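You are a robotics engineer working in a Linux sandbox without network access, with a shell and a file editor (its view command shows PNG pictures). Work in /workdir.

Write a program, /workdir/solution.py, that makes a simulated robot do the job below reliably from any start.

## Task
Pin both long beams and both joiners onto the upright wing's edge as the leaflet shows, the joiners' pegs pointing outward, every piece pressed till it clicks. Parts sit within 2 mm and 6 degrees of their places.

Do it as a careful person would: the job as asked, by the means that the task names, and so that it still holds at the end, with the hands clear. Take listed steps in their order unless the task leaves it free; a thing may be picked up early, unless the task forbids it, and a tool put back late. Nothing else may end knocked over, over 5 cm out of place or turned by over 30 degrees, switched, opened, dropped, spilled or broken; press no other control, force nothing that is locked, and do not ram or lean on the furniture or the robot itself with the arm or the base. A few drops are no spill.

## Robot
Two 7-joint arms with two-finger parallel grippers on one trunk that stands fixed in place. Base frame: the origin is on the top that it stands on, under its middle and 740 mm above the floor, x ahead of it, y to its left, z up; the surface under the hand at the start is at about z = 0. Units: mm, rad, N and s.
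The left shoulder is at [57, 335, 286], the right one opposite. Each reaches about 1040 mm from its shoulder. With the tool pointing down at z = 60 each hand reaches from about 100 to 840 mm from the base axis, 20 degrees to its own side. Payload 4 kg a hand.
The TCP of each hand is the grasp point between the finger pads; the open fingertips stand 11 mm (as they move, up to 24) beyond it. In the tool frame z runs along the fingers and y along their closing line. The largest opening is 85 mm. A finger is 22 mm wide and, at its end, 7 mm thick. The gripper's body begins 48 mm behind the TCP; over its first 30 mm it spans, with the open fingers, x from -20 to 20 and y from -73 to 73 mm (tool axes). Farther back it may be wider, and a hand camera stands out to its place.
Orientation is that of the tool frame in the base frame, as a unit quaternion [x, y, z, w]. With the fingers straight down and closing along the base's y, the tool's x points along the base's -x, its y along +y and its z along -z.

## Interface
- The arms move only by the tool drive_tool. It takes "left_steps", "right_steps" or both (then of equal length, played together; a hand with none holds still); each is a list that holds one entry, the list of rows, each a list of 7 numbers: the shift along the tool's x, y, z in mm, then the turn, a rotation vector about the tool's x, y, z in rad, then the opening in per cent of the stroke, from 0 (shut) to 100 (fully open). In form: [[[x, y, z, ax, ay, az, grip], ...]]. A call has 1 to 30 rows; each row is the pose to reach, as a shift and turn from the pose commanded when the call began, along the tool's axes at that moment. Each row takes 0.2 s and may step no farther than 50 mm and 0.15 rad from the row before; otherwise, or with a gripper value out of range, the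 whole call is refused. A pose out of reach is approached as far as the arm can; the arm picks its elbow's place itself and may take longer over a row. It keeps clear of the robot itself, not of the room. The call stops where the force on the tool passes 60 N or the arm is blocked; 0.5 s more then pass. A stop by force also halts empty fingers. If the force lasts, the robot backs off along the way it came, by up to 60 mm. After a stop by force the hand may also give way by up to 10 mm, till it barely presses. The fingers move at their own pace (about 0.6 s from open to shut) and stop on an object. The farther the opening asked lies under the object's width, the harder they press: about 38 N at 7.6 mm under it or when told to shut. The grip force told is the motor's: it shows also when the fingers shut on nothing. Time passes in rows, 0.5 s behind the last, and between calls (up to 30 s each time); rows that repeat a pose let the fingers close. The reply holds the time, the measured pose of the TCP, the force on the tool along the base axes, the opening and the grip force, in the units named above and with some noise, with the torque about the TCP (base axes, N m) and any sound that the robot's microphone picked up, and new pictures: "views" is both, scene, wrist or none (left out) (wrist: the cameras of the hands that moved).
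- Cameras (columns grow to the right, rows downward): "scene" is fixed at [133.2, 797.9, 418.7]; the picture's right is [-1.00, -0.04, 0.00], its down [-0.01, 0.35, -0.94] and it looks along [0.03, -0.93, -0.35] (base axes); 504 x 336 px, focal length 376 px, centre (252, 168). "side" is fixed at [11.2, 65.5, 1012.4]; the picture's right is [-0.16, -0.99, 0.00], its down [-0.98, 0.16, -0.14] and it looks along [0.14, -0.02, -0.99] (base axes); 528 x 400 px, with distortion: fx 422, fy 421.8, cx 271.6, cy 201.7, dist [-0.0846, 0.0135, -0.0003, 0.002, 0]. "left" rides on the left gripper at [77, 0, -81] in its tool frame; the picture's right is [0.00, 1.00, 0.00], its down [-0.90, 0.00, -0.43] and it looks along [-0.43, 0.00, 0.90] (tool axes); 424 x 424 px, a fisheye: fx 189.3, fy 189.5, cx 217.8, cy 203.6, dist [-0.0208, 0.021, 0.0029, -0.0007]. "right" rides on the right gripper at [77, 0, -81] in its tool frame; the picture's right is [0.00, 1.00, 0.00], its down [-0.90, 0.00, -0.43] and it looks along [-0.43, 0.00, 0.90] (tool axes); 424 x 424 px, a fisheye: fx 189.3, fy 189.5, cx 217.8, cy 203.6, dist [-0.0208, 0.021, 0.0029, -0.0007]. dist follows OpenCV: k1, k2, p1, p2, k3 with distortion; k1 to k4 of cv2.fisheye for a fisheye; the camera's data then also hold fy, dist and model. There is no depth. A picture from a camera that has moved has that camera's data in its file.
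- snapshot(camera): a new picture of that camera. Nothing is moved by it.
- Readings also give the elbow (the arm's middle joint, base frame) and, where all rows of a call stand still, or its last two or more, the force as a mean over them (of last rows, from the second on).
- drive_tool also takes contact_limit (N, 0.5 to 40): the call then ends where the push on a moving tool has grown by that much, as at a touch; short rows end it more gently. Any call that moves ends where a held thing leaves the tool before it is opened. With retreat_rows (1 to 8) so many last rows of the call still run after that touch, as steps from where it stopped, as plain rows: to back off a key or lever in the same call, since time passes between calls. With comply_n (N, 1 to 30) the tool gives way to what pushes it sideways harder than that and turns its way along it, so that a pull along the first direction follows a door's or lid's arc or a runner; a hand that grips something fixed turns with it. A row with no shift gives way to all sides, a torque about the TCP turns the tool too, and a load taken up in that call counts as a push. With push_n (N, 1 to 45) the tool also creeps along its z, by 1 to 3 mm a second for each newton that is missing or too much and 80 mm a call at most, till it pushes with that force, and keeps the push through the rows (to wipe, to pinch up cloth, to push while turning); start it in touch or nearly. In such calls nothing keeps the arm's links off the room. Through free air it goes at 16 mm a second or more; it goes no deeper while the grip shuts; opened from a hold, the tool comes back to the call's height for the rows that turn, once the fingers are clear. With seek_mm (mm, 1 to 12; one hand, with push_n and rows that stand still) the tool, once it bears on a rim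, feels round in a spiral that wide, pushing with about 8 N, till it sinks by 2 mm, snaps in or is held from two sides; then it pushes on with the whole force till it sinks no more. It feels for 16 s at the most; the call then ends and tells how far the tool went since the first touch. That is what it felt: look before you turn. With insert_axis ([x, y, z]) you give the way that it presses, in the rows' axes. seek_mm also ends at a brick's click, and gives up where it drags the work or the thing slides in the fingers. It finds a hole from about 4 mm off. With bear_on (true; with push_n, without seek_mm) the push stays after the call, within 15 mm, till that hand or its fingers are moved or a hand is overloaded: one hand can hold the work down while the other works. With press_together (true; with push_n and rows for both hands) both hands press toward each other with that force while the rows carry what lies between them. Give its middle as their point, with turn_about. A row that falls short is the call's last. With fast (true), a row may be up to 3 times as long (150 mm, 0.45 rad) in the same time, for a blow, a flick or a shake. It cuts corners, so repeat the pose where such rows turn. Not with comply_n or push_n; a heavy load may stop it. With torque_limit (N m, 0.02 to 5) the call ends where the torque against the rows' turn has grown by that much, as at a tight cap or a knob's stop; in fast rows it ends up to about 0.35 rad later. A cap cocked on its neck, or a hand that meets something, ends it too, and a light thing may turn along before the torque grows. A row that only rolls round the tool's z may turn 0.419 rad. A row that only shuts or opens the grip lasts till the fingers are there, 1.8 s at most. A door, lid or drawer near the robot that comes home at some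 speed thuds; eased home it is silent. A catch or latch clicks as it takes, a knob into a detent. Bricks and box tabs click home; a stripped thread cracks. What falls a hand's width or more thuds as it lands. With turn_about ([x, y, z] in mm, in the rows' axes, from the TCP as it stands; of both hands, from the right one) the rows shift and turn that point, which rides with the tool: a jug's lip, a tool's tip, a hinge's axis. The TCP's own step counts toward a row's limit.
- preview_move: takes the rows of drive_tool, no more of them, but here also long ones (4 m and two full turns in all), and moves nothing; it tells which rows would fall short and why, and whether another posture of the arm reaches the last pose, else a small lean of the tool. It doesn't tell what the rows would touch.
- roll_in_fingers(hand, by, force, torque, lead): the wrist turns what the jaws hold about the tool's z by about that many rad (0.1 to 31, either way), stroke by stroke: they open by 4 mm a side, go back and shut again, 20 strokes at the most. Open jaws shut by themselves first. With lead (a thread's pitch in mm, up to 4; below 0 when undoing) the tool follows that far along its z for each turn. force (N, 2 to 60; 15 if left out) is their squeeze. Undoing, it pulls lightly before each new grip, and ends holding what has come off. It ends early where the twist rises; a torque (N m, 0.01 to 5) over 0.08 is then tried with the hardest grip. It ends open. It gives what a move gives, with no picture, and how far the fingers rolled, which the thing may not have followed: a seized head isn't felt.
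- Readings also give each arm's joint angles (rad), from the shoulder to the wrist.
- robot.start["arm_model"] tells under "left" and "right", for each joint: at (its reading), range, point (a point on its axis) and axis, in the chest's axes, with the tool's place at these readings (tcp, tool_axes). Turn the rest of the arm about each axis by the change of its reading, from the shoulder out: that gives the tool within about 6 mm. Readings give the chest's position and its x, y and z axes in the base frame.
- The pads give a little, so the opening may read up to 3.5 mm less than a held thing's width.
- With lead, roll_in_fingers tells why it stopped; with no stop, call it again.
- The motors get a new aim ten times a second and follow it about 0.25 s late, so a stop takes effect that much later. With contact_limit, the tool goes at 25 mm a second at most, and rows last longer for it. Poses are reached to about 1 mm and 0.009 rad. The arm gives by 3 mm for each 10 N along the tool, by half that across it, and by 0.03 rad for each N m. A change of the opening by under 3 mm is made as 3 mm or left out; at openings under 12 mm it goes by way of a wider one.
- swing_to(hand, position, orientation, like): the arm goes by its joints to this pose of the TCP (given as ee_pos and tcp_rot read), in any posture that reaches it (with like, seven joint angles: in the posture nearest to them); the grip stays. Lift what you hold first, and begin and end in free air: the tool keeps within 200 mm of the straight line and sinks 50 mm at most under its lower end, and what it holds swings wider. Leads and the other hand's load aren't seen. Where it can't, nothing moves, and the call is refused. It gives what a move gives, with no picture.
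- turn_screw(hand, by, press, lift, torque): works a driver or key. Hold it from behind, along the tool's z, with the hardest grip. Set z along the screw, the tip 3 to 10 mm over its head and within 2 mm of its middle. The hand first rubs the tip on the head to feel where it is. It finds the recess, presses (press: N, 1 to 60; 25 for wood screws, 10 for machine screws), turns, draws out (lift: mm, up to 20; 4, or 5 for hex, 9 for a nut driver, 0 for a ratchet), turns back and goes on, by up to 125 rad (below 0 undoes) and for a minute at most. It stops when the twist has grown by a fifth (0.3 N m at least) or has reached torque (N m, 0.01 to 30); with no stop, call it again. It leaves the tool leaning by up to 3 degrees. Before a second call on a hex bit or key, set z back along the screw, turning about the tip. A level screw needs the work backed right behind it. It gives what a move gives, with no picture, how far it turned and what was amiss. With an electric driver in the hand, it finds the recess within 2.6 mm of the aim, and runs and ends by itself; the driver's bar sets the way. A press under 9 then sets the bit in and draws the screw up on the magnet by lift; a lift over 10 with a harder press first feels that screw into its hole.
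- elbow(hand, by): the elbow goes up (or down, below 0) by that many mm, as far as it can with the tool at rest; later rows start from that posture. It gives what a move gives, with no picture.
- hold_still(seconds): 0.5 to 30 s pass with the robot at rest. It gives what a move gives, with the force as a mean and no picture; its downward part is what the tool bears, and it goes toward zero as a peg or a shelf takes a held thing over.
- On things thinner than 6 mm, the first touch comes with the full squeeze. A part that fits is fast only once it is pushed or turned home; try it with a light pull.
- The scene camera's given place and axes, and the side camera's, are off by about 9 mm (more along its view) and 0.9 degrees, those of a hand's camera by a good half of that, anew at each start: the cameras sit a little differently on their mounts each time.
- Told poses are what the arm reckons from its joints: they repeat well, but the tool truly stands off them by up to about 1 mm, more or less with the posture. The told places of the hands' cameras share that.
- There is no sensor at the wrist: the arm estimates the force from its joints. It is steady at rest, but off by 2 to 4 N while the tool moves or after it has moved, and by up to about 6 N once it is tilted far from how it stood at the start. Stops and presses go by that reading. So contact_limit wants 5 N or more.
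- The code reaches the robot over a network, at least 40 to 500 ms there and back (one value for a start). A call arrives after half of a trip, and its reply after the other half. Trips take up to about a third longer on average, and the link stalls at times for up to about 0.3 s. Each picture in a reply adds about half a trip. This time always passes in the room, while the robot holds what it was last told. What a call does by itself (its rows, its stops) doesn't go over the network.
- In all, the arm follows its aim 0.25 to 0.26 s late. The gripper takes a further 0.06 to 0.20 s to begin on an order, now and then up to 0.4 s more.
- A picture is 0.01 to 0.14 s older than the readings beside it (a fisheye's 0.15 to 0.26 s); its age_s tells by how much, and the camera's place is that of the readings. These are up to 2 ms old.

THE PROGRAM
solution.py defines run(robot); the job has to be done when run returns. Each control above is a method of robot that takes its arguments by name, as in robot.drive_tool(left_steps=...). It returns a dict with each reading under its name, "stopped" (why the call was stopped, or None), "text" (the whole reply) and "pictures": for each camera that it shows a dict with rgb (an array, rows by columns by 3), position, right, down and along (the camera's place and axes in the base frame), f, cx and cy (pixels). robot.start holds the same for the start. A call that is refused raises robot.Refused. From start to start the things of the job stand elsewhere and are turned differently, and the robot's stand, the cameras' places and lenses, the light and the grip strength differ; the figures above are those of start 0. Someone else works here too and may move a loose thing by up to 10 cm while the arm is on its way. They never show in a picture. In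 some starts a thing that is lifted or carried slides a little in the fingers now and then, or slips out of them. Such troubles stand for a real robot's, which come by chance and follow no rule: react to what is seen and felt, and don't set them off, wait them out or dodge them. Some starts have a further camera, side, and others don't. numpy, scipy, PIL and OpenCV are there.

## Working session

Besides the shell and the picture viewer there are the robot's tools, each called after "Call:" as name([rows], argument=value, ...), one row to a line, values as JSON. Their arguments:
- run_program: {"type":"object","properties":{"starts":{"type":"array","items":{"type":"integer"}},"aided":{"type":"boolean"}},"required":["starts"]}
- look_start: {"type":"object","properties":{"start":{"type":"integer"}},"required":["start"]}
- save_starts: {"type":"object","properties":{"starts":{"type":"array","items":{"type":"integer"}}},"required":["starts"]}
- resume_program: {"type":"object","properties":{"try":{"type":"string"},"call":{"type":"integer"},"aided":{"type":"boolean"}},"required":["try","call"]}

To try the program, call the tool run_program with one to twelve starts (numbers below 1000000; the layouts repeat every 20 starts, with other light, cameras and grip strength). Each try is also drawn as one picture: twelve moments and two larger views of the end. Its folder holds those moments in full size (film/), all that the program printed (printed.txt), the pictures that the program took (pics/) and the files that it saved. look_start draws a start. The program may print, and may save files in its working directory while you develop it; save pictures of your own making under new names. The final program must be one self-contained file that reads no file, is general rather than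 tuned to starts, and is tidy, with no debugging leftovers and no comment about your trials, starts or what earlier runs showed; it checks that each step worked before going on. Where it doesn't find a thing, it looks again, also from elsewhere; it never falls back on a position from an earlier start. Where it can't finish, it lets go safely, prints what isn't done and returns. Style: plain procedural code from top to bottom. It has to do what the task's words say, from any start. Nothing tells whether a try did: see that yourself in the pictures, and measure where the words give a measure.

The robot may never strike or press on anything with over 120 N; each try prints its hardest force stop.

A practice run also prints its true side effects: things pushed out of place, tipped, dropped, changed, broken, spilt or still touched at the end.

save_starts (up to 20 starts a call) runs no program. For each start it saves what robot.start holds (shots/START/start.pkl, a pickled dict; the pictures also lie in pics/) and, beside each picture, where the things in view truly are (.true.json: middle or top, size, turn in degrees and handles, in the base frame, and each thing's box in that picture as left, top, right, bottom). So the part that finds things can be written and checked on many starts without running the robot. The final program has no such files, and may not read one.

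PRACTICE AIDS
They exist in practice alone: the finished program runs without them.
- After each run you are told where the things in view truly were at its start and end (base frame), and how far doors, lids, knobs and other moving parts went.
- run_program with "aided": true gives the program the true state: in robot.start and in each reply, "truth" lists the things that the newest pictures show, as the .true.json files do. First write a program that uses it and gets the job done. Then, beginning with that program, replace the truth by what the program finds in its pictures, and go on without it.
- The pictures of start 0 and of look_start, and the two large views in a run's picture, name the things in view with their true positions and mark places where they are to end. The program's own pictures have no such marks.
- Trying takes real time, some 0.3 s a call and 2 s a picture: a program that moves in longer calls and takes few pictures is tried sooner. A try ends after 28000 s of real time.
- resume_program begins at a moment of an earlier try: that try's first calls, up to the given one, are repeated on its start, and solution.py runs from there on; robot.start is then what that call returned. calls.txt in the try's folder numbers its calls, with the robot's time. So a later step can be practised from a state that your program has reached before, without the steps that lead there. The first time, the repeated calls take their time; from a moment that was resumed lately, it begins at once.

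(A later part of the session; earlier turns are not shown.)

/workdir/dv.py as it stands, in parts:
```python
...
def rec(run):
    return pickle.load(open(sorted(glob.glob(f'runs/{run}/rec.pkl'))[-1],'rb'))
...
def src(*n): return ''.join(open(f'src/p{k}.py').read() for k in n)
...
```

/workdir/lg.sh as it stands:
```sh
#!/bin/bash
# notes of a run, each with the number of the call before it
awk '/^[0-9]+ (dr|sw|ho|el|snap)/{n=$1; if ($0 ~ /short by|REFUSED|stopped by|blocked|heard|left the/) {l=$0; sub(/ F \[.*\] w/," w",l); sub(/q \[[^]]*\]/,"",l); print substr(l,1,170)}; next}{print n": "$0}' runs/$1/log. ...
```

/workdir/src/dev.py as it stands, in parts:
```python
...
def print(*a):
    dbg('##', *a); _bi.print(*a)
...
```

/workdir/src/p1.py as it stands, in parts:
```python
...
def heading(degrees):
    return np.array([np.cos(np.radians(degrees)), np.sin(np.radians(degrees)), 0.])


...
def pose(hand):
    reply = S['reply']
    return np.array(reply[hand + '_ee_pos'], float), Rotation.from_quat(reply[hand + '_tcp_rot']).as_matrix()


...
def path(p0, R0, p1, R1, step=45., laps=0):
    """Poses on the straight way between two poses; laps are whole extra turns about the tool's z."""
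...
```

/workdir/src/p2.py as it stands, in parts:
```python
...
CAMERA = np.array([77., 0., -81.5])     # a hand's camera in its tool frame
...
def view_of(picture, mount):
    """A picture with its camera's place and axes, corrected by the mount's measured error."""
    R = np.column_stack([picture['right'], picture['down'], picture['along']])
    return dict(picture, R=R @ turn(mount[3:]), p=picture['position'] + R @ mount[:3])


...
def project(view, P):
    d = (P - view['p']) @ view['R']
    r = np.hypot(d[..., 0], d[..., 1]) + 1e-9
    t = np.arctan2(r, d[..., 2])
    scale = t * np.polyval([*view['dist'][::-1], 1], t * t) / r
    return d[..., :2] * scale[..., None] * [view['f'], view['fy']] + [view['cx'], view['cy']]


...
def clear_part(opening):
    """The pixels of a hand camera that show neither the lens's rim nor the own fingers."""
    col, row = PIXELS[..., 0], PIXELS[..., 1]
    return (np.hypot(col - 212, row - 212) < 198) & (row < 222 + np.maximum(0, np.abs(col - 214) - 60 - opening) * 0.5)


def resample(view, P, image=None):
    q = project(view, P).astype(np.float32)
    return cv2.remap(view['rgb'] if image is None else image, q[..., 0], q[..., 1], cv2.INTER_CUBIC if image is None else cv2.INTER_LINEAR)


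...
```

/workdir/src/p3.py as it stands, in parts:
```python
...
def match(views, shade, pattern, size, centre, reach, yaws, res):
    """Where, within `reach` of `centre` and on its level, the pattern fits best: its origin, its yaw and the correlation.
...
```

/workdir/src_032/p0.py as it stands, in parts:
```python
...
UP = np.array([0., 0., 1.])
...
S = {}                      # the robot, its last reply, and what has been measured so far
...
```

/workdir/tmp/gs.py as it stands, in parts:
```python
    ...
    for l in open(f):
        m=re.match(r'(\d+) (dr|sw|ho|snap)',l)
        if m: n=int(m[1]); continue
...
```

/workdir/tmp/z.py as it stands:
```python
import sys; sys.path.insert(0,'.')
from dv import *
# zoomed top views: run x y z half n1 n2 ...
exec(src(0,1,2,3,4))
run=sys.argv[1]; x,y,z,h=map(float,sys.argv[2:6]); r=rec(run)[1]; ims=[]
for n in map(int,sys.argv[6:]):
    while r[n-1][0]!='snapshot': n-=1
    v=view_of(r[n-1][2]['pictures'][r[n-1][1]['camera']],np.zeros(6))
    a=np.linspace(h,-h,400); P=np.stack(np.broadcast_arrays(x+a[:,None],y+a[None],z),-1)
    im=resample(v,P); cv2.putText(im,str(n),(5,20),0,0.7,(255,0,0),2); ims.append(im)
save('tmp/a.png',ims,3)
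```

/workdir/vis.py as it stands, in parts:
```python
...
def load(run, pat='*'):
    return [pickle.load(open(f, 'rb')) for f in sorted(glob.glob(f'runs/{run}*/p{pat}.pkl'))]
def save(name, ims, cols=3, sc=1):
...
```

View /workdir/tmp/a.png

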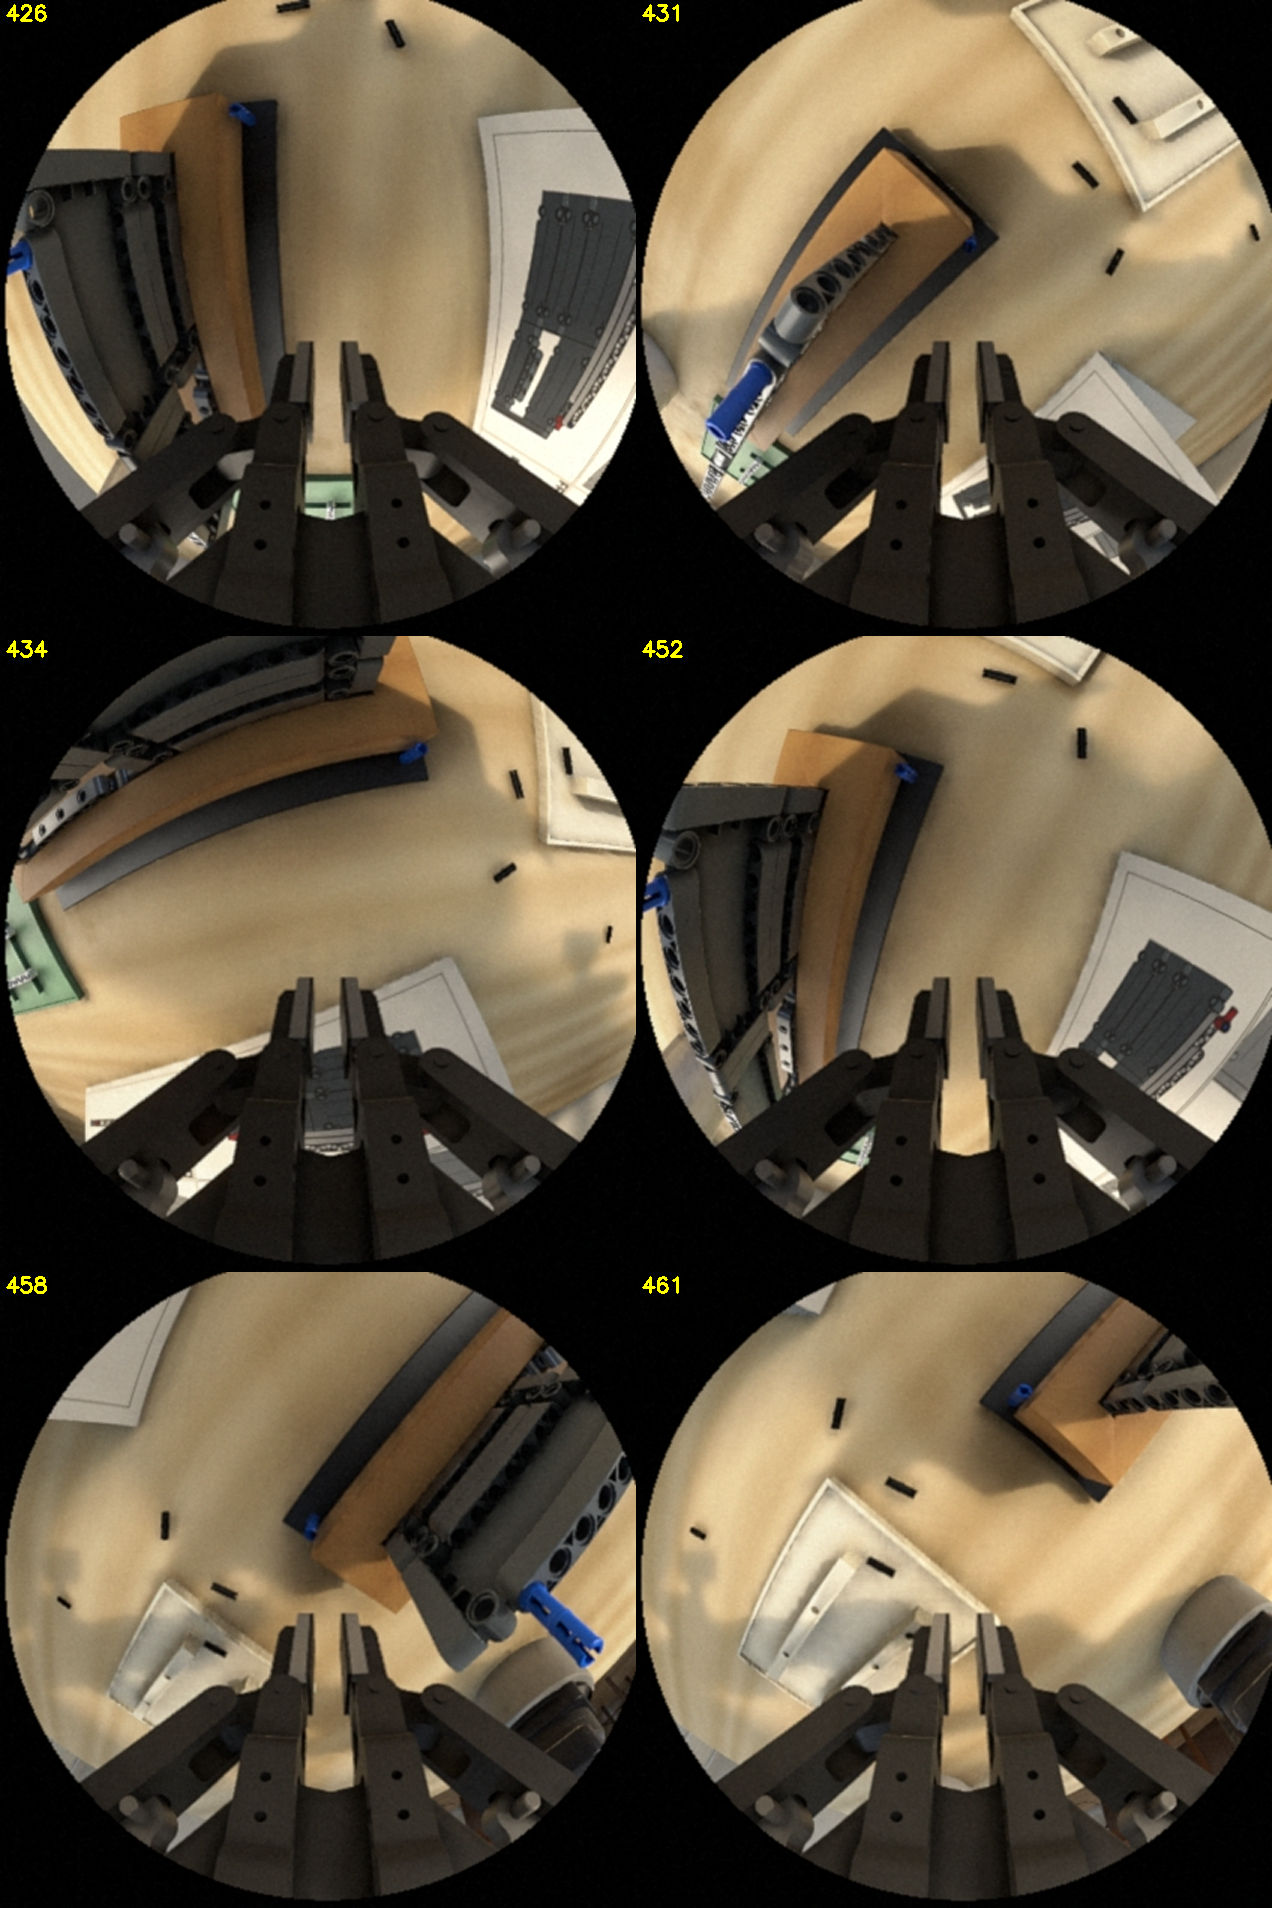

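```bash
cd /workdir && for f in runs/0{29,30,31,32,33,35}_*/log.txt; do grep -H "left the tool\|thud" $f | grep -v TROUBLE | sed 's/F \[[^]]*\]//; s/q \[[^]]*\]//; s/runs\///; s/log.txt//' | cut -c1-150; done; ls runs | tr '\n' ' '
```

```text
029_start1/:823 drL 1354 18 [268.9, 230.3, 161.0]  w 0.0   heard: thud|stopped in row 11 (left hand): the held thing left the tool; the commanded pose
030_start1/:279 drR 446 8 [314.0, -57.3, 110.4]  w 0.0   stopped in row 8 (right hand): the held thing left the tool; the commanded pose is now the me
031_start1/:209 drR 348 6 [208.5, 136.6, 44.2]  w 0.0 q   stopped in row 3 (right hand): the held thing left the tool; the commanded pose is now the m
031_start3/:621 drR 1039 6 [210.7, 105.2, 48.1]  w 0.0 q   stopped in row 3 (right hand): the held thing left the tool; the commanded pose is now the 
031_start3/:680 drR 1124 6 [215.7, 106.4, 48.4]  w 0.0 q   stopped in row 3 (right hand): the held thing left the tool; the commanded pose is now the 
032_start7/:88 drR 161 6 [263.0, 321.9, 61.4]  w 0.0 q   stopped in row 6 (right hand): the held thing left the tool; the commanded pose is now the me
032_start7/:605 drL 1017 21 [234.7, 151.1, 165.7]  w 0.0   heard: thud|stopped in row 5 (left hand): the held thing left the tool; the commanded pose 
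033_start15/:295 drR 517 12 [123.3, 160.1, 341.1]  w 0.0   heard: thud|stopped in row 8 (right hand): the held thing left the tool; the commanded pose
033_start15/:751 drL 1370 18 [253.9, 219.2, 155.7]  w 0.0   heard: thud|stopped in row 18 (left hand): the held thing left the tool; the commanded pos
033_start15/:784 drR 1435 9 [173.1, 204.6, 64.9]  w 0.0   stopped in row 6 (right hand): the held thing left the tool; the commanded pose is now the m
033_start15/:1074 drL 1943 3 [264.9, 346.8, 144.3]  w 0.0 q   heard: thud
033_start15/:1075 drL 1944 2 [264.7, 346.9, 144.5]  w 0.0 q   stopped in row 1 (left hand): the held thing left the tool; the commanded pose is now th
033_start18/:165 drL 341 18 [264.5, 146.0, 149.8]  w 0.0   stopped in row 15 (left hand): the held thing left the tool; the commanded pose is now the 
033_start19/:291 drL 615 18 [289.2, 176.4, 161.3]  w 0.0   heard: thud|stopped in row 12 (left hand): the held thing left the tool; the commanded pose
033_start7/:249 drL 450 18 [282.9, 236.9, 155.9]  w 0.0   heard: thud|stopped in row 6 (left hand): the held thing left the tool; the commanded pose i
033_start7/:620 swR 1164 0 [356.5, 14.6, 340.2]  w 0.0   heard: thud, thud|stopped (right hand): the held thing left the tool; the commanded pose is n
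035_start18/:165 drL 337 18 [227.9, -13.1, 154.9]  w 0.0   heard: thud|stopped in row 16 (left hand): the held thing left the tool; the commanded pose
035_start18/:305 drR 570 7 [360.4, 149.7, 63.7]  w 0.0   stopped in row 7 (right hand): the held thing left the tool; the commanded pose is now the me
035_start7/:371 drL 674 18 [286.6, 242.1, 155.6]  w 0.0   heard: thud|stopped in row 5 (left hand): the held thing left the tool; the commanded pose i
035_start7/:760 drL 1355 18 [281.3, 234.2, 158.2]  w 0.0   heard: thud|stopped in row 7 (left hand): the held thing left the tool; the commanded pose 
002_start0 003_start0 004_start0 005_start0 006_start0 006_start1 007_start10 007_start2 007_start3 007_start4 007_start5 007_start6 007_start7 007_start8 007_start9 008_start11 008_start12 008_start13 008_start14 008_start15 008_start16 008_start17 008_start18 008_start19 009_start9 010_start9 011_start9 012_start9 013_start9 014_start11 014_start15 015_start17 016_start0 016_start1 016_start2 016_start3 016_start4 016_start5 016_start6 016_start7 016_start8 016_start9 017_start3 017_start6 018_start9 019_start9 020_start9 021_start8 021_start9 022_start1 022_start2 022_start4 022_start5 023_start9 024_start9 025_start9 026_start9 027_start9 028_start9 029_start0 029_start1 029_start2 029_start3 030_start0 030_start1 030_start3 030_start4 031_start0 031_start1 031_start3 031_start4 032_start1 032_start3 032_start4 032_start5 032_start6 032_start7 032_start8 032_start9 033_start13 033_start15 033_start18 033_start19 033_start3 033_start4 033_start7 033_start9 034_start15 035_start10 035_start11 035_start18 035_start2 035_start7 035_start9 
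```

```bash
cd /workdir && cat dv.py; cat > tmp/t.py <<'E'
import sys; sys.path.insert(0,'.')
from dv import *
st,r=rec('035_start18')
seen=set()
for t in st['truth']:
    if t['name'] not in seen: seen.add(t['name']); print({k:v for k,v in t.items() if 'box' not in k})
E
python tmp/t.py; ./lg.sh 035_start7 | sed -n '/^37[0-9]:/,/^49[0-9]:/p' | cut -c1-190 | head -40
```

```text
import pickle,glob,time,sys
import numpy as np, cv2
from vis import save
np.set_printoptions(suppress=True,precision=2,linewidth=200)
def rec(run):
    return pickle.load(open(sorted(glob.glob(f'runs/{run}/rec.pkl'))[-1],'rb'))
def snaps(run,h=None):
    return [r[2]['pictures'][r[1]['camera']] for r in rec(run)[1] if r[0]=='snapshot' and h in (None,r[1]['camera'])]
def src(*n): return ''.join(open(f'src/p{k}.py').read() for k in n)
def data(i): return pickle.load(open(sorted(glob.glob(f'runs/*_start{i}/D.pkl'))[-1],'rb'))
def tr(D,name): return [t for k,t in D['truth'].items() if k!='pin' and k[0]==name]
{'name': 'long pin', 'centre': [179.0, 97.0, 8.0], 'size': [6.0, 6.0, 24.0], 'yaw': 48.0, 'tilt': 93, 'foot_top_z': [3.0, 13.0]}
{'name': 'short pin', 'centre': [185.0, 136.0, 8.0], 'size': [6.0, 6.0, 16.0], 'yaw': -64.0, 'tilt': 96, 'foot_top_z': [3.0, 13.0]}
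{'name': 'long beam', 'centre': [227.0, -360.0, 16.0], 'size': [119.0, 7.0, 8.0], 'yaw': -90.0, 'tilt': 0, 'foot_top_z': [12.0, 20.0]}
{'name': 'joiner', 'centre': [190.0, -326.0, 16.0], 'size': [16.0, 7.0, 8.0], 'yaw': -90.0, 'tilt': 0, 'foot_top_z': [12.0, 20.0]}
{'name': 'wing leaflet', 'centre': [474.0, -177.0, 133.0], 'size': [420.0, 193.0, 265.0], 'yaw': -77.0, 'tilt': 0, 'foot_top_z': [0.0, 265.0]}
{'name': 'beam tray', 'centre': [230.0, -360.0, 7.0], 'size': [190.0, 150.0, 14.0], 'yaw': -90.0, 'tilt': 0, 'foot_top_z': [0.0, 14.0]}
{'name': 'upright wing', 'centre': [200.0, -110.0, 58.0], 'size': [183.0, 8.0, 88.0], 'yaw': -90.0, 'tilt': 0, 'foot_top_z': [14.0, 102.0]}
{'name': 'slotted holder', 'centre': [200.0, -110.0, 19.0], 'size': [232.0, 76.0, 38.0], 'yaw': -90.0, 'tilt': 0, 'foot_top_z': [0.0, 38.0]}
371: TROUBLE a part has slipped from the fingers
379: tray (array([219.85145328,274.44495109,19. ]),(-90.2)) 0.8847408
385: pin short [152.6 361.7 1.9] [0.88 0.48 0.03] 0.96 [([152,361,3],-68,96)]
385: grip risk 0.69 side 129 pitch 40 open 23 [157.1 356.1 26.1]
385: grip risk 0.74 side 129 pitch 40 open 20 [157.1 356.1 26.1]
388: tray (array([220.15145328,274.74495109,19. ]),(-90.4)) 0.87640804
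394: pin short [152.6 361.7 3. ] [0.87 0.44 0.22] 0.97 [([152,361,3],-68,96)]
394: grip risk 0.70 side 127 pitch 40 open 23 [157. 355.9 26.1]
394: grip risk 0.75 side 127 pitch 40 open 20 [157. 355.9 26.1]
394: grip risk 5.99 side 137 pitch 40 open 23 [157.9 356.8 26.1]
394: grip risk 6.04 side 137 pitch 40 open 20 [157.9 356.8 26.1]
406: pin short [288.4 125.8 2.3] [ 0.21 0.96 -0.2 ] 0.98 [([288,126,3],169,96)]
406: grip risk 0.00 side 77 pitch 0 open 12 [286.5 117. 24.7]
411: touch True [ 0.4 0.3 -0.4]
414: width 6.5
414: reseat -0.14 [ 0.8 0.8 -0.4 1.6 0.4 0.8 -0.1] [ 0.8 0.9 0. 1.9 -1.6 0.9 2. ] True
424: meet [-0.1 0. 3. ]
426: both 4.7 6.5
432: held l short pin [-0. -0.5 27. ] 168 55
435: held l short pin [ 0.5 -0. 27. ] 168 55
435: in hand [-1.1 1.4] 0.68 [11.9 -1.1] 0 0.98 4.7
443: held l short pin [ 0.3 -0.3 27. ] -107 3
446: held l short pin [ 0.8 -0.2 26.9] -107 3
446: edge [ 0.3 -0.1 0. ] [200. 44.7 102. ] -89.8 0.76 0.75 0.75
452: down (0,0) [-0.2 -0.8 4.2] [-0.6 0.9 2.4] 4.7
460 drL 840 2 [200.5,65.2,129.6] w 4.7 q heard: snap
460: pushed -2.2 [ 0.6 -0.6 -0.6] [-0.2 0.2 6.1] 4.7
463: CK ===== the short pin right of the notch 463
471: tray (array([219.85145328,274.44495109,19. ]),(-90.4)) 0.838328
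477: pin short [152.8 361.6 2.1] [0.88 0.48 0.03] 0.97 [([152,361,3],-68,96)]
477: grip risk 0.69 side 129 pitch 40 open 23 [157.3 356. 26.1]
477: grip risk 0.74 side 129 pitch 40 open 20 [157.3 356. 26.1]
480: tray (array([220.15145328,274.74495109,19. ]),(-90.4)) 0.9034958
486: pin short [152.7 361.7 2.9] [0.85 0.43 0.3 ] 0.97 [([152,361,3],-68,96)]
486: grip risk 0.70 side 127 pitch 40 open 23 [157. 355.9 26.1]
486: grip risk 0.75 side 127 pitch 40 open 20 [157. 355.9 26.1]
486: grip risk 5.99 side 137 pitch 40 open 23 [157.9 356.8 26.1]
486: grip risk 6.04 side 137 pitch 40 open 20 [157.9 356.8 26.1]
498: pin short [291.1 362.2 2.4] [-0.78 0.6 0.18] 0.97 [([290,362,3],-150,84)]
```

```bash
cd /workdir && cat > tmp/hold.py <<'E'
import sys; sys.path.insert(0,'.')
from dv import *
exec(src(0,1,2,3,4))
run='035_start18'; r=rec(run)[1]
d,n=pickle.load(open(f'runs/{run}/ck_408.pkl','rb')); S.update(d)
ims=[]
for n in (426,431,434,461):
    v=view_of(r[n-1][2]['pictures']['right'],S['mount']['right'])
    im=cv2.resize(v['rgb'],None,fx=4,fy=4,interpolation=cv2.INTER_CUBIC)
    im=(255*(im/255.)**0.6).astype(np.uint8)
    def box(L,B,z,col):
        c=np.array([[1,1],[1,-1],[-1,-1],[-1,1],[1,1]])*[B,L]+[200,-110]
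        P=np.concatenate([np.linspace(c[i],c[i+1],40) for i in range(4)]); P=np.c_[P,np.full(len(P),z)]
        q=(project(v,P)+.5)*4-.5
        for x in q: cv2.circle(im,tuple(int(round(a)) for a in x),1,col,-1)
    box(116,38,0,(0,255,0)); box(116,38,8,(255,0,0)); box(110,23,38,(0,255,255)); box(110,23,8,(255,0,255))
    c=project(v,np.array([215,-10,15.]))*4; x0,y0=np.clip(c-300,0,1096).astype(int)
    ims.append(im[y0:y0+600,x0:x0+600])
save('tmp/a.png',ims,2)
E
python tmp/hold.py
```

```text
(no output)
```

View /workdir/tmp/a.png

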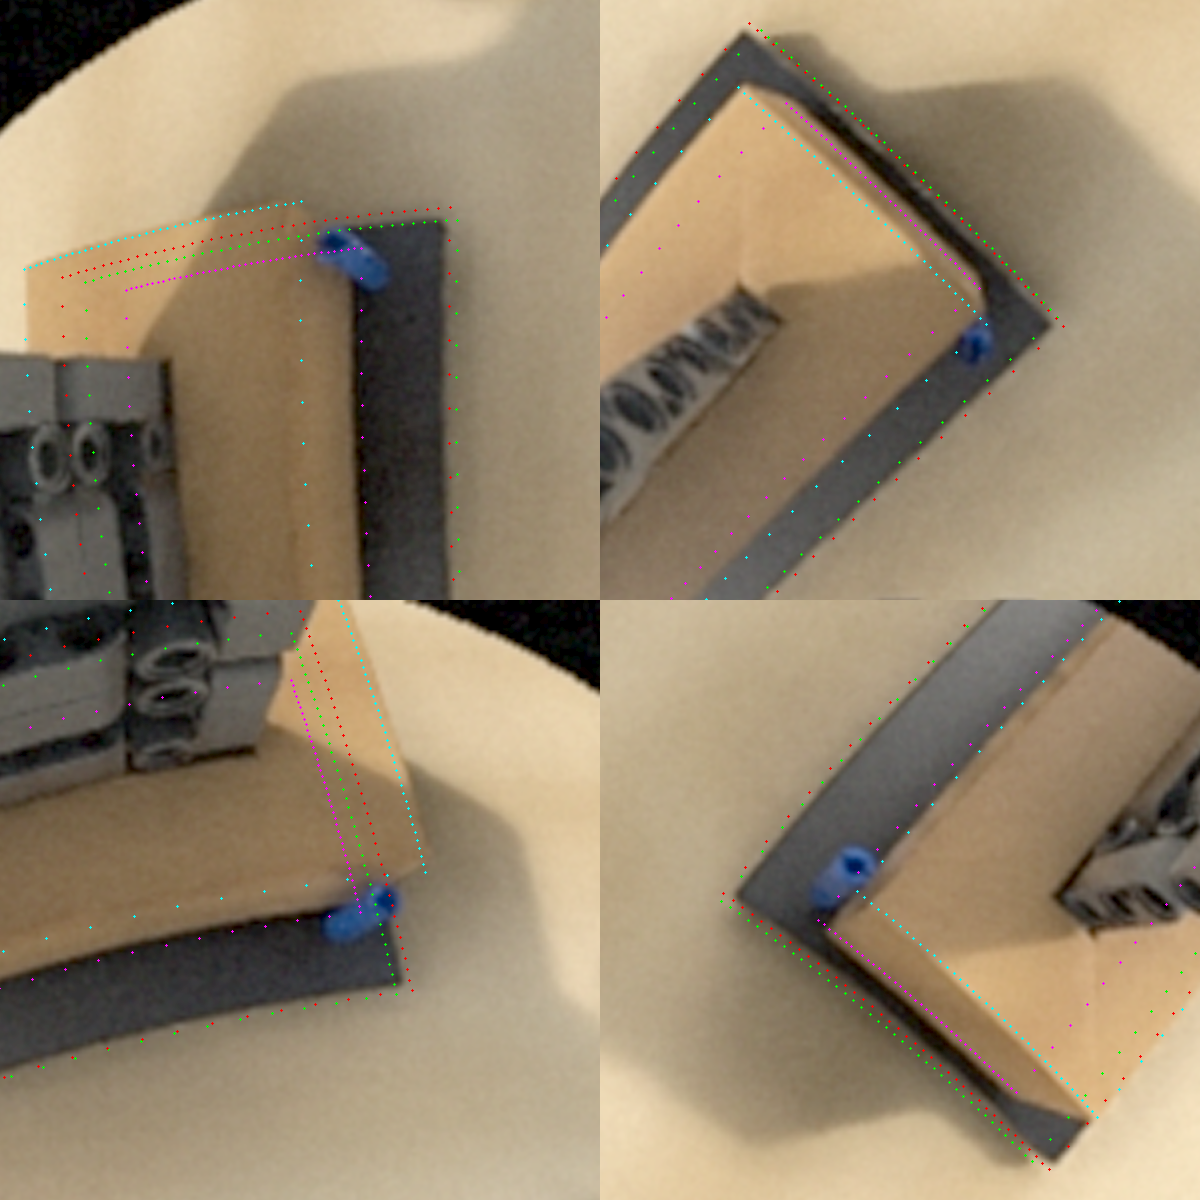

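```bash
cd /workdir && sed -i 's/box(116,38,0,(0,255,0)); box(116,38,8,(255,0,0)); box(110,23,38,(0,255,255)); box(110,23,8,(255,0,255))/box(114,36,0,(0,255,0)); box(114,36,8,(255,0,0)); box(110,22,38,(0,255,255)); box(110,22,8,(255,0,255))/; s/,40) for/,120) for/' tmp/hold.py && python tmp/hold.py
```

```text
(no output)
```

View /workdir/tmp/a.png

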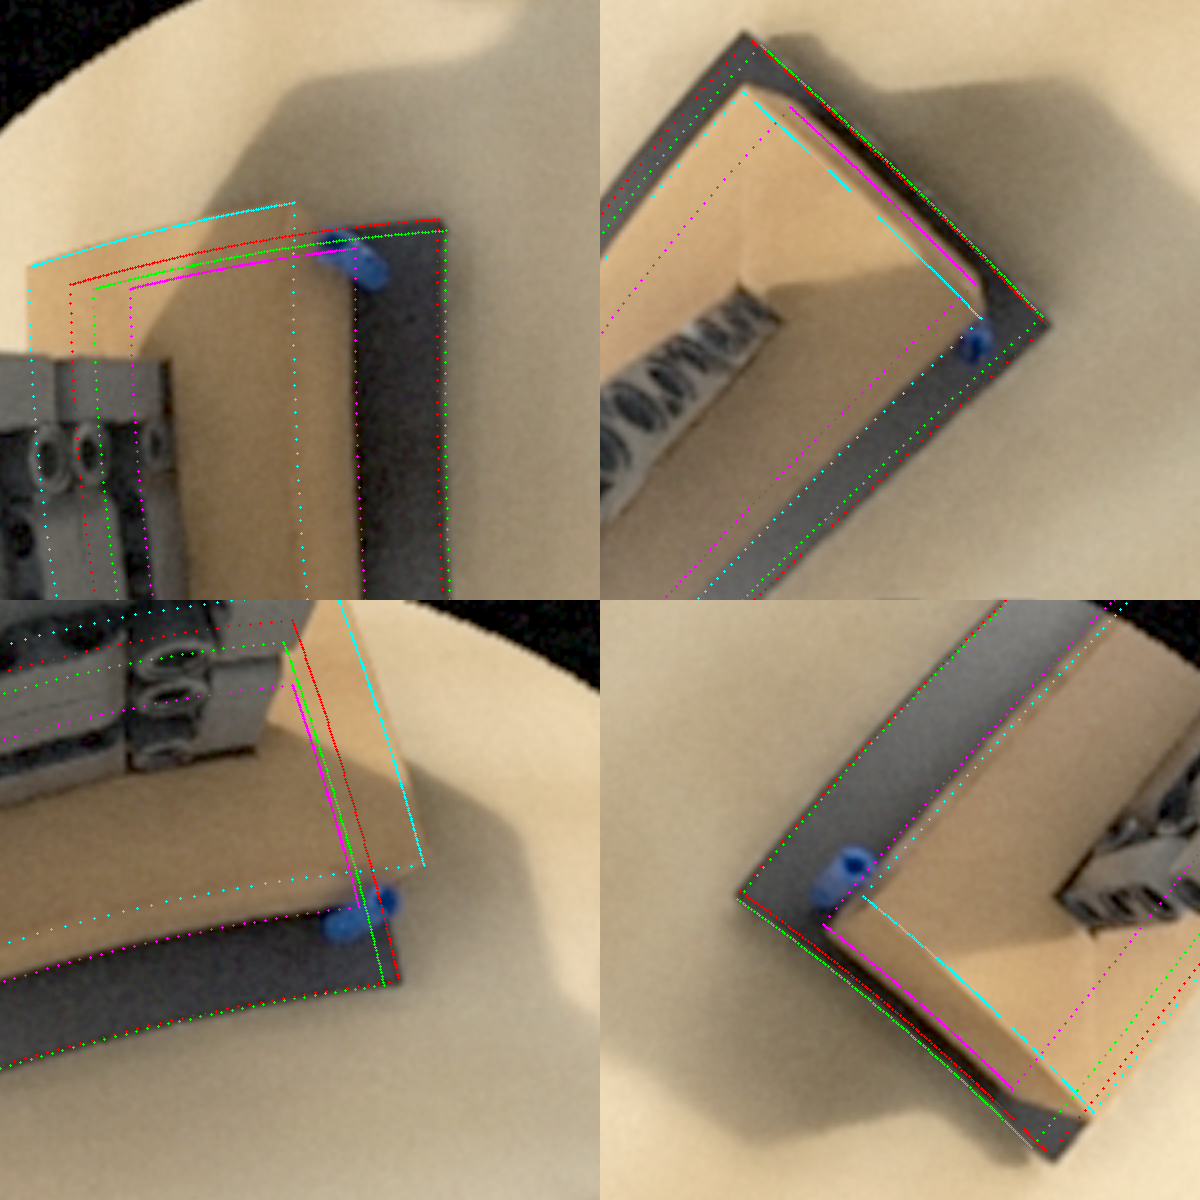

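```bash
cd /workdir && ./lg.sh 035_start7 | sed -n '/^88[0-9]:/,/^118[0-9]:/p' | cut -c1-190 | head -50; python tmp/z.py 035_start7 175 152 5 40 882 888 914 923 929
```

```text
888: pin short [175.2 154.7 1.9] [ 0.99 -0.06 -0.16] 0.76 []
888: grip risk 0.00 side 180 pitch -0 open 0 [152.3 154.8 38.7]
892: sweep 2.57 [152.3 154.8 38.7] [10. -0. 0.]
895: touch False [ 0.2 -0.2 -4.8]
903: tray (array([219.85145328,274.84495109,19. ]),(-90.2)) 0.8936798
914: pin short [188.1 154.3 8.4] [ 0.97 -0.05 -0.25] 0.8 []
917: tray (array([219.65145328,274.64495109,19. ]),(-90.2)) 0.8863793
929: pin short [185.8 153.7 6. ] [ 1. -0.01 -0.08] 0.77 []
960: pin short [ 258.4 -168.4 10.2] [1. 0.01 0.01] 0.72 []
960: grip risk 0.05 side 1 pitch -20 open 11 [ 260.4 -168.3 32. ]
965: touch True [-0.3 0.1 6.7]
966: width 12.1
972: tray (array([219.95145328,274.44495109,19. ]),(-90.2)) 0.85121363
983: pin short [ 256.4 -168.3 10.4] [ 1. 0.01 -0.02] 0.71 []
992: pin short [ 230.7 -183.7 -0.8] [-0.02 0.99 -0.1 ] 0.64 []
1004: pin short [ 275.1 -113.8 2.3] [1. 0.01 0.06] 0.47 []
1013: pin short [ 232. -112.9 5.5] [ 1. -0.01 -0.05] 0.72 []
1013: grip risk 0.05 side 179 pitch 20 open 11 [ 234. -112.9 27. ]
1018: touch True [0.3 0.3 4.6]
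1019: width 12.1
1024: tray (array([219.75145328,274.74495109,19. ]),(-90.4)) 0.8829595
1034: pin short [ 224.8 -112.4 7.3] [ 1. -0.01 0.03] 0.67 []
1043: pin short [ 222.3 -112.5 5.9] [1. 0.01 0.08] 0.68 []
1057: pin short [ 221.7 -238.2 -5.4] [-0.05 0.99 -0.1 ] 0.45 []
1063: pin short [ 188.7 -248.5 -2.4] [-0.19 -0.05 -0.98] 0 []
1080: pin short [189.6 -73.6 6.7] [ 1. -0. 0.] 0.77 []
1084: tray (array([219.55145328,274.74495109,19. ]),(-90.2)) 0.87197363
1100: pin short [190.9 -73.5 7.9] [ 0.99 -0.02 0.11] 0.74 []
1103: reseat 0.01 [0.3 0. 0.4 2.5 0. 0.6 0. ] [0.8 0.5 0. 2.3 0. 0.3 2.8] False
1119: pin short [ 187.9 -181.5 -16.2] [0.01 0.26 0.96] 0 []
1128: pin short [ 189.9 -174.2 5.8] [0.04 0.23 0.97] 0.4 []
1128: reseat -0.09 [ 0.2 0.7 -0.8 2.3 1. 0.6 2.4] [-0.8 0. 0. 2.5 0. 0.6 1.4] False
1137: reseat -0.03 [-0. -0. 0.8 2.5 0. 0.6 1.4] [0. 0.3 0. 2.5 0. 0.3 1.9] False
1150: pin short [ 235.7 -239.2 1.9] [ 0.97 0.06 -0.24] 0.61 []
1159: pin short [ 260.3 -239.9 12.2] [1. 0. 0.04] 0.71 []
1159: TROUBLE no short pin is to be found
1164: tray (array([220.25145328,274.54495109,19. ]),(-90.4)) 0.8585183
1168 drR 2070 7 [182.8,293.5,50.8] w 12.1 right hand out of reach,approached as far as the arm can: row 3 (row 3: the arm would meet the robot's body; short by 5 m
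1169 drR 2071 5 [182.8,293.4,51.1] w 12.1 q right hand out of reach,approached as far as the arm can: row 1 (row 1: the arm would meet the robot's body; short by 10.
1170 drR 2072 5 [182.8,293.5,51.1] w 12.1 q right hand out of reach,approached as far as the arm can: row 1 (row 1: the arm would meet the robot's body; short by 10.
1171 drR 2073 5 [182.8,293.4,51.1] w 12.1 q right hand out of reach,approached as far as the arm can: row 1 (row 1: the arm would meet the robot's body; short by 12.
1172 drR 2074 5 [182.8,293.5,51.1] w 12.1 q right hand out of reach,approached as far as the arm can: row 1 (row 1: the arm would meet the robot's body; short by 12.
1173 drR 2075 5 [182.8,293.5,51.1] w 12.1 q right hand out of reach,approached as far as the arm can: row 1 (row 1: the arm would meet the robot's body; short by 12.
1174 drR 2075 5 [182.8,293.5,51.1] w 12.1 q right hand out of reach,approached as far as the arm can: row 1 (row 1: the arm would meet the robot's body; short by 20.
1175 drR 2076 5 [182.8,293.5,51.1] w 12.1 q right hand out of reach,approached as far as the arm can: row 1 (row 1: the arm would meet the robot's body; short by 20.
1176 drR 2077 5 [182.8,293.5,51.1] w 12.1 q right hand out of reach,approached as far as the arm can: row 1 (row 1: the arm would meet the robot's body; short by 20.
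1179: pin short [152.6 361.6 2.2] [0.87 0.49 0.02] 0.97 [([152,361,3],-68,96)]
1179: grip risk 0.69 side 129 pitch 40 open 23 [157.1 356.1 26.1]
1184: touch True [ 0.2 0.2 -0.6]
```

```bash
cd /workdir && cat > tmp/jv.py <<'E'
import sys,re; sys.path.insert(0,'.')
from dv import *
exec(src(0,1,2,3,4,5,6,7)); dbg=lambda *a:None
def cases(runs):
    for run in runs:
        r=None; n=0
        for l in open(f'runs/{run}/log.txt'):
            m=re.match(r'(\d+) (dr|sw|ho|snap)',l)
            if m: n=int(m[1]); continue
            m=re.match(r'(joiner|beam) \[(.*?)\] (\S+) (\S+)(.*)',l)
            if m:
                if r is None:
                    r=rec(run)[1]; d=pickle.load(open(sorted(glob.glob(f'runs/{run}/ck_*.pkl'))[0],'rb'))[0]
                ks=[k for k in range(n,0,-1) if r[k-1][0]=='snapshot'][:2]; h=r[ks[0]-1][1]['camera']; vs=[]
                for k in ks:
                    rep=r[k-2][2]; p=np.array(rep[h+'_ee_pos']); R=Rotation.from_quat(rep[h+'_tcp_rot']).as_matrix()
                    vs.append(view_of(dict(r[k-1][2]['pictures'][h],position=p+R@CAMERA,clear=clear_part(16)),d['mount'][h]))
                mid=np.array(m[2].split(),float)
                t=[t for t in r[n-1][2].get('truth',[]) if m[1] in t['name'] and 'tray' not in t['name'] and np.linalg.norm(t['centre']-mid)<12]
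                yield dict(run=run,n=n,kind=m[1],mid=mid,yaw=float(m[3]),score=float(m[4]),views=vs,truth=t[0] if t else None)
if __name__=='__main__':
    C=list(cases(sorted(f.split('/')[1] for f in glob.glob('runs/03[1235]_*/log.txt'))))
    pickle.dump(C,open('tmp/parts.pkl','wb')); ims=[]
    J=[c for c in C if c['kind']=='joiner' and c['truth']]
    print(len(C),len(J))
    for c in [c for c in J if c['truth']['tilt']==0][::4][:8]+[c for c in J if c['truth']['tilt']!=0][:16]:
        t=c['truth']; a=np.linspace(-14,14,150)
        P=np.array(t['centre'])+UP*3+a[:,None,None]*heading(t['yaw'])+a[None,:,None]*heading(t['yaw']+90)
        im=np.hstack([resample(v,P) for v in c['views']]); cv2.putText(im,'%s %d t%d'%(c['run'][:3]+c['run'][9:],c['n'],t['tilt']),(3,12),0,0.45,(255,255,0),1); ims.append(im)
    save('tmp/a.png',ims,4)
E
python tmp/jv.py
```

```text
255 93
```

View /workdir/tmp/a.png

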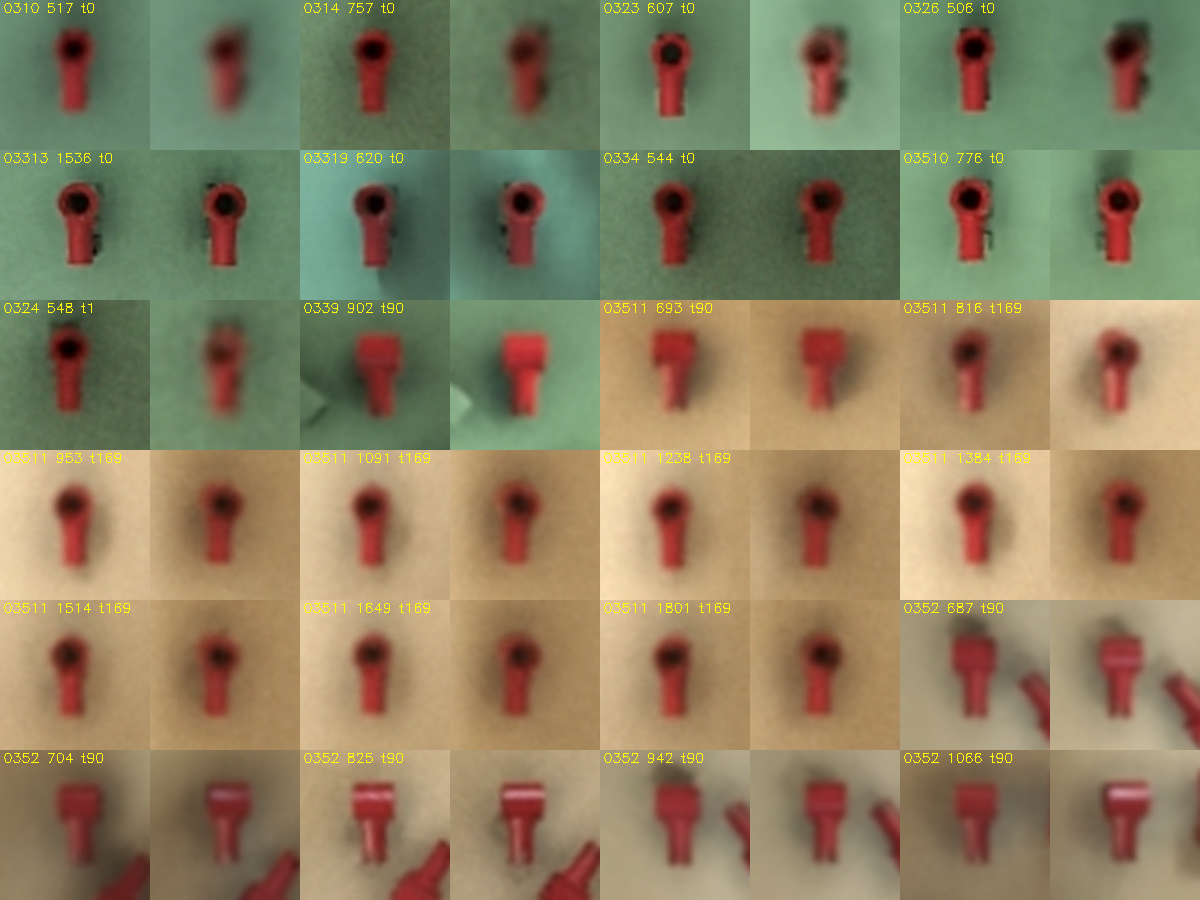

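```bash
cd /workdir && ./lg.sh 035_start11 | sed -n '/^81[0-9]:/,/^1095:/p' | grep -v 'fits\|rough\|out of reach' | cut -c1-150 | awk '!/pushed [0-9]/' | head -50
```

```text
816: joiner [454.7 250.6 8. ] -33.6 0.89 True [(J[459,249,4],-33,169)]
816: grip risk 0.00 side -34 pitch 0 open 16 [454.7 250.6 25.8]
823: width 7.6
827: down (0,0) [ 0.9 -0.4 1.3] [ 0. -1.9 5.9] 7.6
844: pushed -13.4 [ 1.2 -1. -1.8] [-0.7 4.3 25.1] 7.6
845: TROUBLE a part does not click
854: laid [465. 255. 1.]
860: edge [-0.4 0.6 0. ] [ 199.3 -105.6 110. ] -90.2 0.61 0.6 0.61
869: joiner [ 189.8 -392.2 20. ] -90 0.91 False [(J[190,-396,16],-90,0)]
878: joiner [ 189.7 -391.9 20. ] -89.6 0.91 True [(J[190,-396,16],-90,0)]
887: joiner [ 189.7 -391.6 20. ] -89.8 0.91 True [(J[190,-396,16],-90,0)]
896: joiner [ 267.1 -311.9 20. ] 90.2 0.56 False []
908: joiner [ 189.5 -219.2 20. ] -176.2 0.59 False []
921: joiner [ 219.2 -210.7 20. ] -88 0.5 False []
938: joiner [216.7 -9.1 20. ] 88 0.44 False []
953: joiner [464.7 255.1 8. ] -92.6 0.9 True [(J[465,251,4],-91,169)]
953: grip risk 0.00 side -93 pitch 0 open 16 [464.7 255.1 25.8]
960: width 7.6
964: down (0,0) [-0.3 -0. 1.6] [ 0.5 -1.6 5.4] 7.6
981: pushed -13.6 [ 0.5 -1.1 -2. ] [ 0.6 5. 25.9] 7.6
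982: TROUBLE a part does not click
991: laid [465. 255. 1.]
998: edge [ 0.5 -0.4 0. ] [ 199.8 -106. 110. ] -90.2 0.61 0.61 0.65
1007: joiner [ 189.8 -392.2 20. ] -91.2 0.92 False [(J[190,-396,16],-90,0)]
1016: joiner [ 189.7 -391.9 20. ] -89.8 0.91 True [(J[190,-396,16],-90,0)]
1025: joiner [ 189.6 -392. 20. ] -89.8 0.92 False [(J[190,-396,16],-90,0)]
1034: joiner [ 267.2 -317.1 20. ] 90.8 0.58 False []
1046: joiner [ 189.3 -219. 20. ] -173.2 0.58 False []
1059: joiner [ 219.1 -210.8 20. ] -88 0.49 False []
1076: joiner [215.6 -9.4 20. ] 88 0.43 False []
1091: joiner [464.1 253.9 8. ] -92.6 0.9 True [(J[465,250,4],-91,169)]
1091: grip risk 0.00 side -93 pitch 0 open 16 [464.1 253.9 25.8]
1098: width 7.6
1102: down (0,0) [-0.3 -0.5 13.6] [0.6 0.8 5.6] 7.6
1106: down (0.9,0) [ 0.7 -0.7 0.6] [-1. -1. 4.4] 7.6
1124: pushed -14.4 [ 0.8 -1.7 -2.6] [-1.2 5.4 24.9] 7.6
1125: TROUBLE a part does not click
1135: laid [465. 255. 1.]
1142: edge [-0.3 -0.1 0. ] [ 199.5 -106.1 110. ] -90.2 0.62 0.61 0.61
1152: joiner [ 189.7 -392.1 20. ] -91.4 0.92 False [(J[190,-396,16],-90,0)]
1161: joiner [ 189.8 -391.8 20. ] -89.8 0.91 True [(J[190,-396,16],-90,0)]
1170: joiner [ 189.9 -392. 20. ] -90.6 0.92 False [(J[190,-396,16],-90,0)]
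1179: joiner [ 267.2 -311.4 20. ] 90.2 0.57 False []
1191: joiner [ 189.2 -219.4 20. ] -178 0.57 False []
1204: joiner [ 219.2 -210.6 20. ] -88 0.49 False []
1209: reseat -0.01 [ 0.3 0.6 -1.5 2.3 0.8 1. -0.9] [ 1.1 0.7 0. 1.8 -0. 0.7 -2.9] False
1223: joiner [217.6 -8.9 20. ] 88 0.41 False []
1238: joiner [464.3 254.3 8. ] -93.4 0.9 True [(J[465,251,4],-91,169)]
1238: grip risk 0.00 side -93 pitch 0 open 16 [464.3 254.3 25.8]
1245: width 7.6
```

```bash
cd /workdir && for r in 033_start13 033_start19; do ./lg.sh $r | sed -n '/left joiner/,$p' | grep -v 'fits\|rough\|out of reach' | cut -c1-150 | tail -22; done; python - <<'E'
import sys; sys.path.insert(0,'.')
from dv import *
for i in range(20):
    s=pickle.load(open(f'shots/{i}/start.pkl','rb'))
    import json
    T={}
    for f in glob.glob(f'shots/{i}/**/*.true.json',recursive=True):
        d=json.load(open(f)); 
        for t in (d if isinstance(d,list) else d.get('things',[])): T[t['name']]=t.get('centre',t.get('middle'))
    print(i,np.round(np.array(s['arm_model']['left']['point'][1])+s['chest position']),{k:v[:2] for k,v in T.items() if k in('beam tray','upright wing','pin tray')})
E
```

```text
0 [ 58. 335. 286.] {'upright wing': [200.0, -10.0], 'pin tray': [210.0, 221.0], 'beam tray': [230.0, -260.0]}
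1 [ 60. 335. 286.] {'beam tray': [229.0, -271.0], 'upright wing': [200.0, -10.0], 'pin tray': [220.0, 230.0]}
2 [ 59. 335. 286.] {'upright wing': [200.0, -60.0], 'pin tray': [220.0, 180.0], 'beam tray': [230.0, -310.0]}
3 [ 61. 335. 286.] {'upright wing': [250.0, -60.0], 'pin tray': [270.0, 180.0], 'beam tray': [279.0, -307.0]}
4 [ 60. 335. 286.] {'upright wing': [250.0, 90.0], 'beam tray': [280.0, -160.0], 'pin tray': [262.0, 326.0]}
5 [ 59. 335. 286.] {'pin tray': [221.0, 193.0], 'upright wing': [200.0, -60.0], 'beam tray': [228.0, -340.0]}
6 [ 56. 333. 286.] {'pin tray': [270.0, 280.0], 'upright wing': [250.0, 40.0], 'beam tray': [280.0, -210.0]}
7 [ 63. 334. 286.] {'upright wing': [200.0, 40.0]}
8 [ 56. 333. 286.] {'upright wing': [250.0, 40.0], 'pin tray': [275.0, 283.0], 'beam tray': [280.0, -210.0]}
9 [ 58. 335. 286.] {'upright wing': [250.0, -60.0], 'pin tray': [270.0, 180.0], 'beam tray': [280.0, -310.0]}
10 [ 63. 334. 286.] {'upright wing': [200.0, 40.0], 'pin tray': [223.0, 270.0], 'beam tray': [230.0, -210.0]}
11 [ 60. 335. 286.] {'upright wing': [200.0, -110.0], 'beam tray': [230.0, -360.0], 'pin tray': [225.0, 132.0]}
12 [ 61. 335. 286.] {'upright wing': [250.0, -60.0], 'pin tray': [270.0, 180.0], 'beam tray': [286.0, -336.0]}
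13 [ 61. 335. 286.] {'upright wing': [250.0, -60.0], 'beam tray': [280.0, -310.0], 'pin tray': [269.0, 191.0]}
14 [ 60. 336. 286.] {'pin tray': [270.0, 180.0], 'upright wing': [250.0, -60.0], 'beam tray': [280.0, -310.0]}
15 [ 65. 328. 286.] {'upright wing': [250.0, 40.0], 'beam tray': [280.0, -210.0], 'pin tray': [269.0, 277.0]}
16 [ 57. 334. 286.] {'upright wing': [200.0, -10.0], 'beam tray': [230.0, -260.0], 'pin tray': [220.0, 230.0]}
17 [ 59. 335. 286.] {'upright wing': [250.0, -10.0], 'pin tray': [270.0, 230.0], 'beam tray': [281.0, -279.0]}
18 [ 64. 334. 286.] {'beam tray': [230.0, -360.0], 'upright wing': [200.0, -110.0]}
19 [ 60. 335. 286.] {'upright wing': [250.0, -60.0], 'pin tray': [270.0, 180.0], 'beam tray': [280.0, -310.0]}
```

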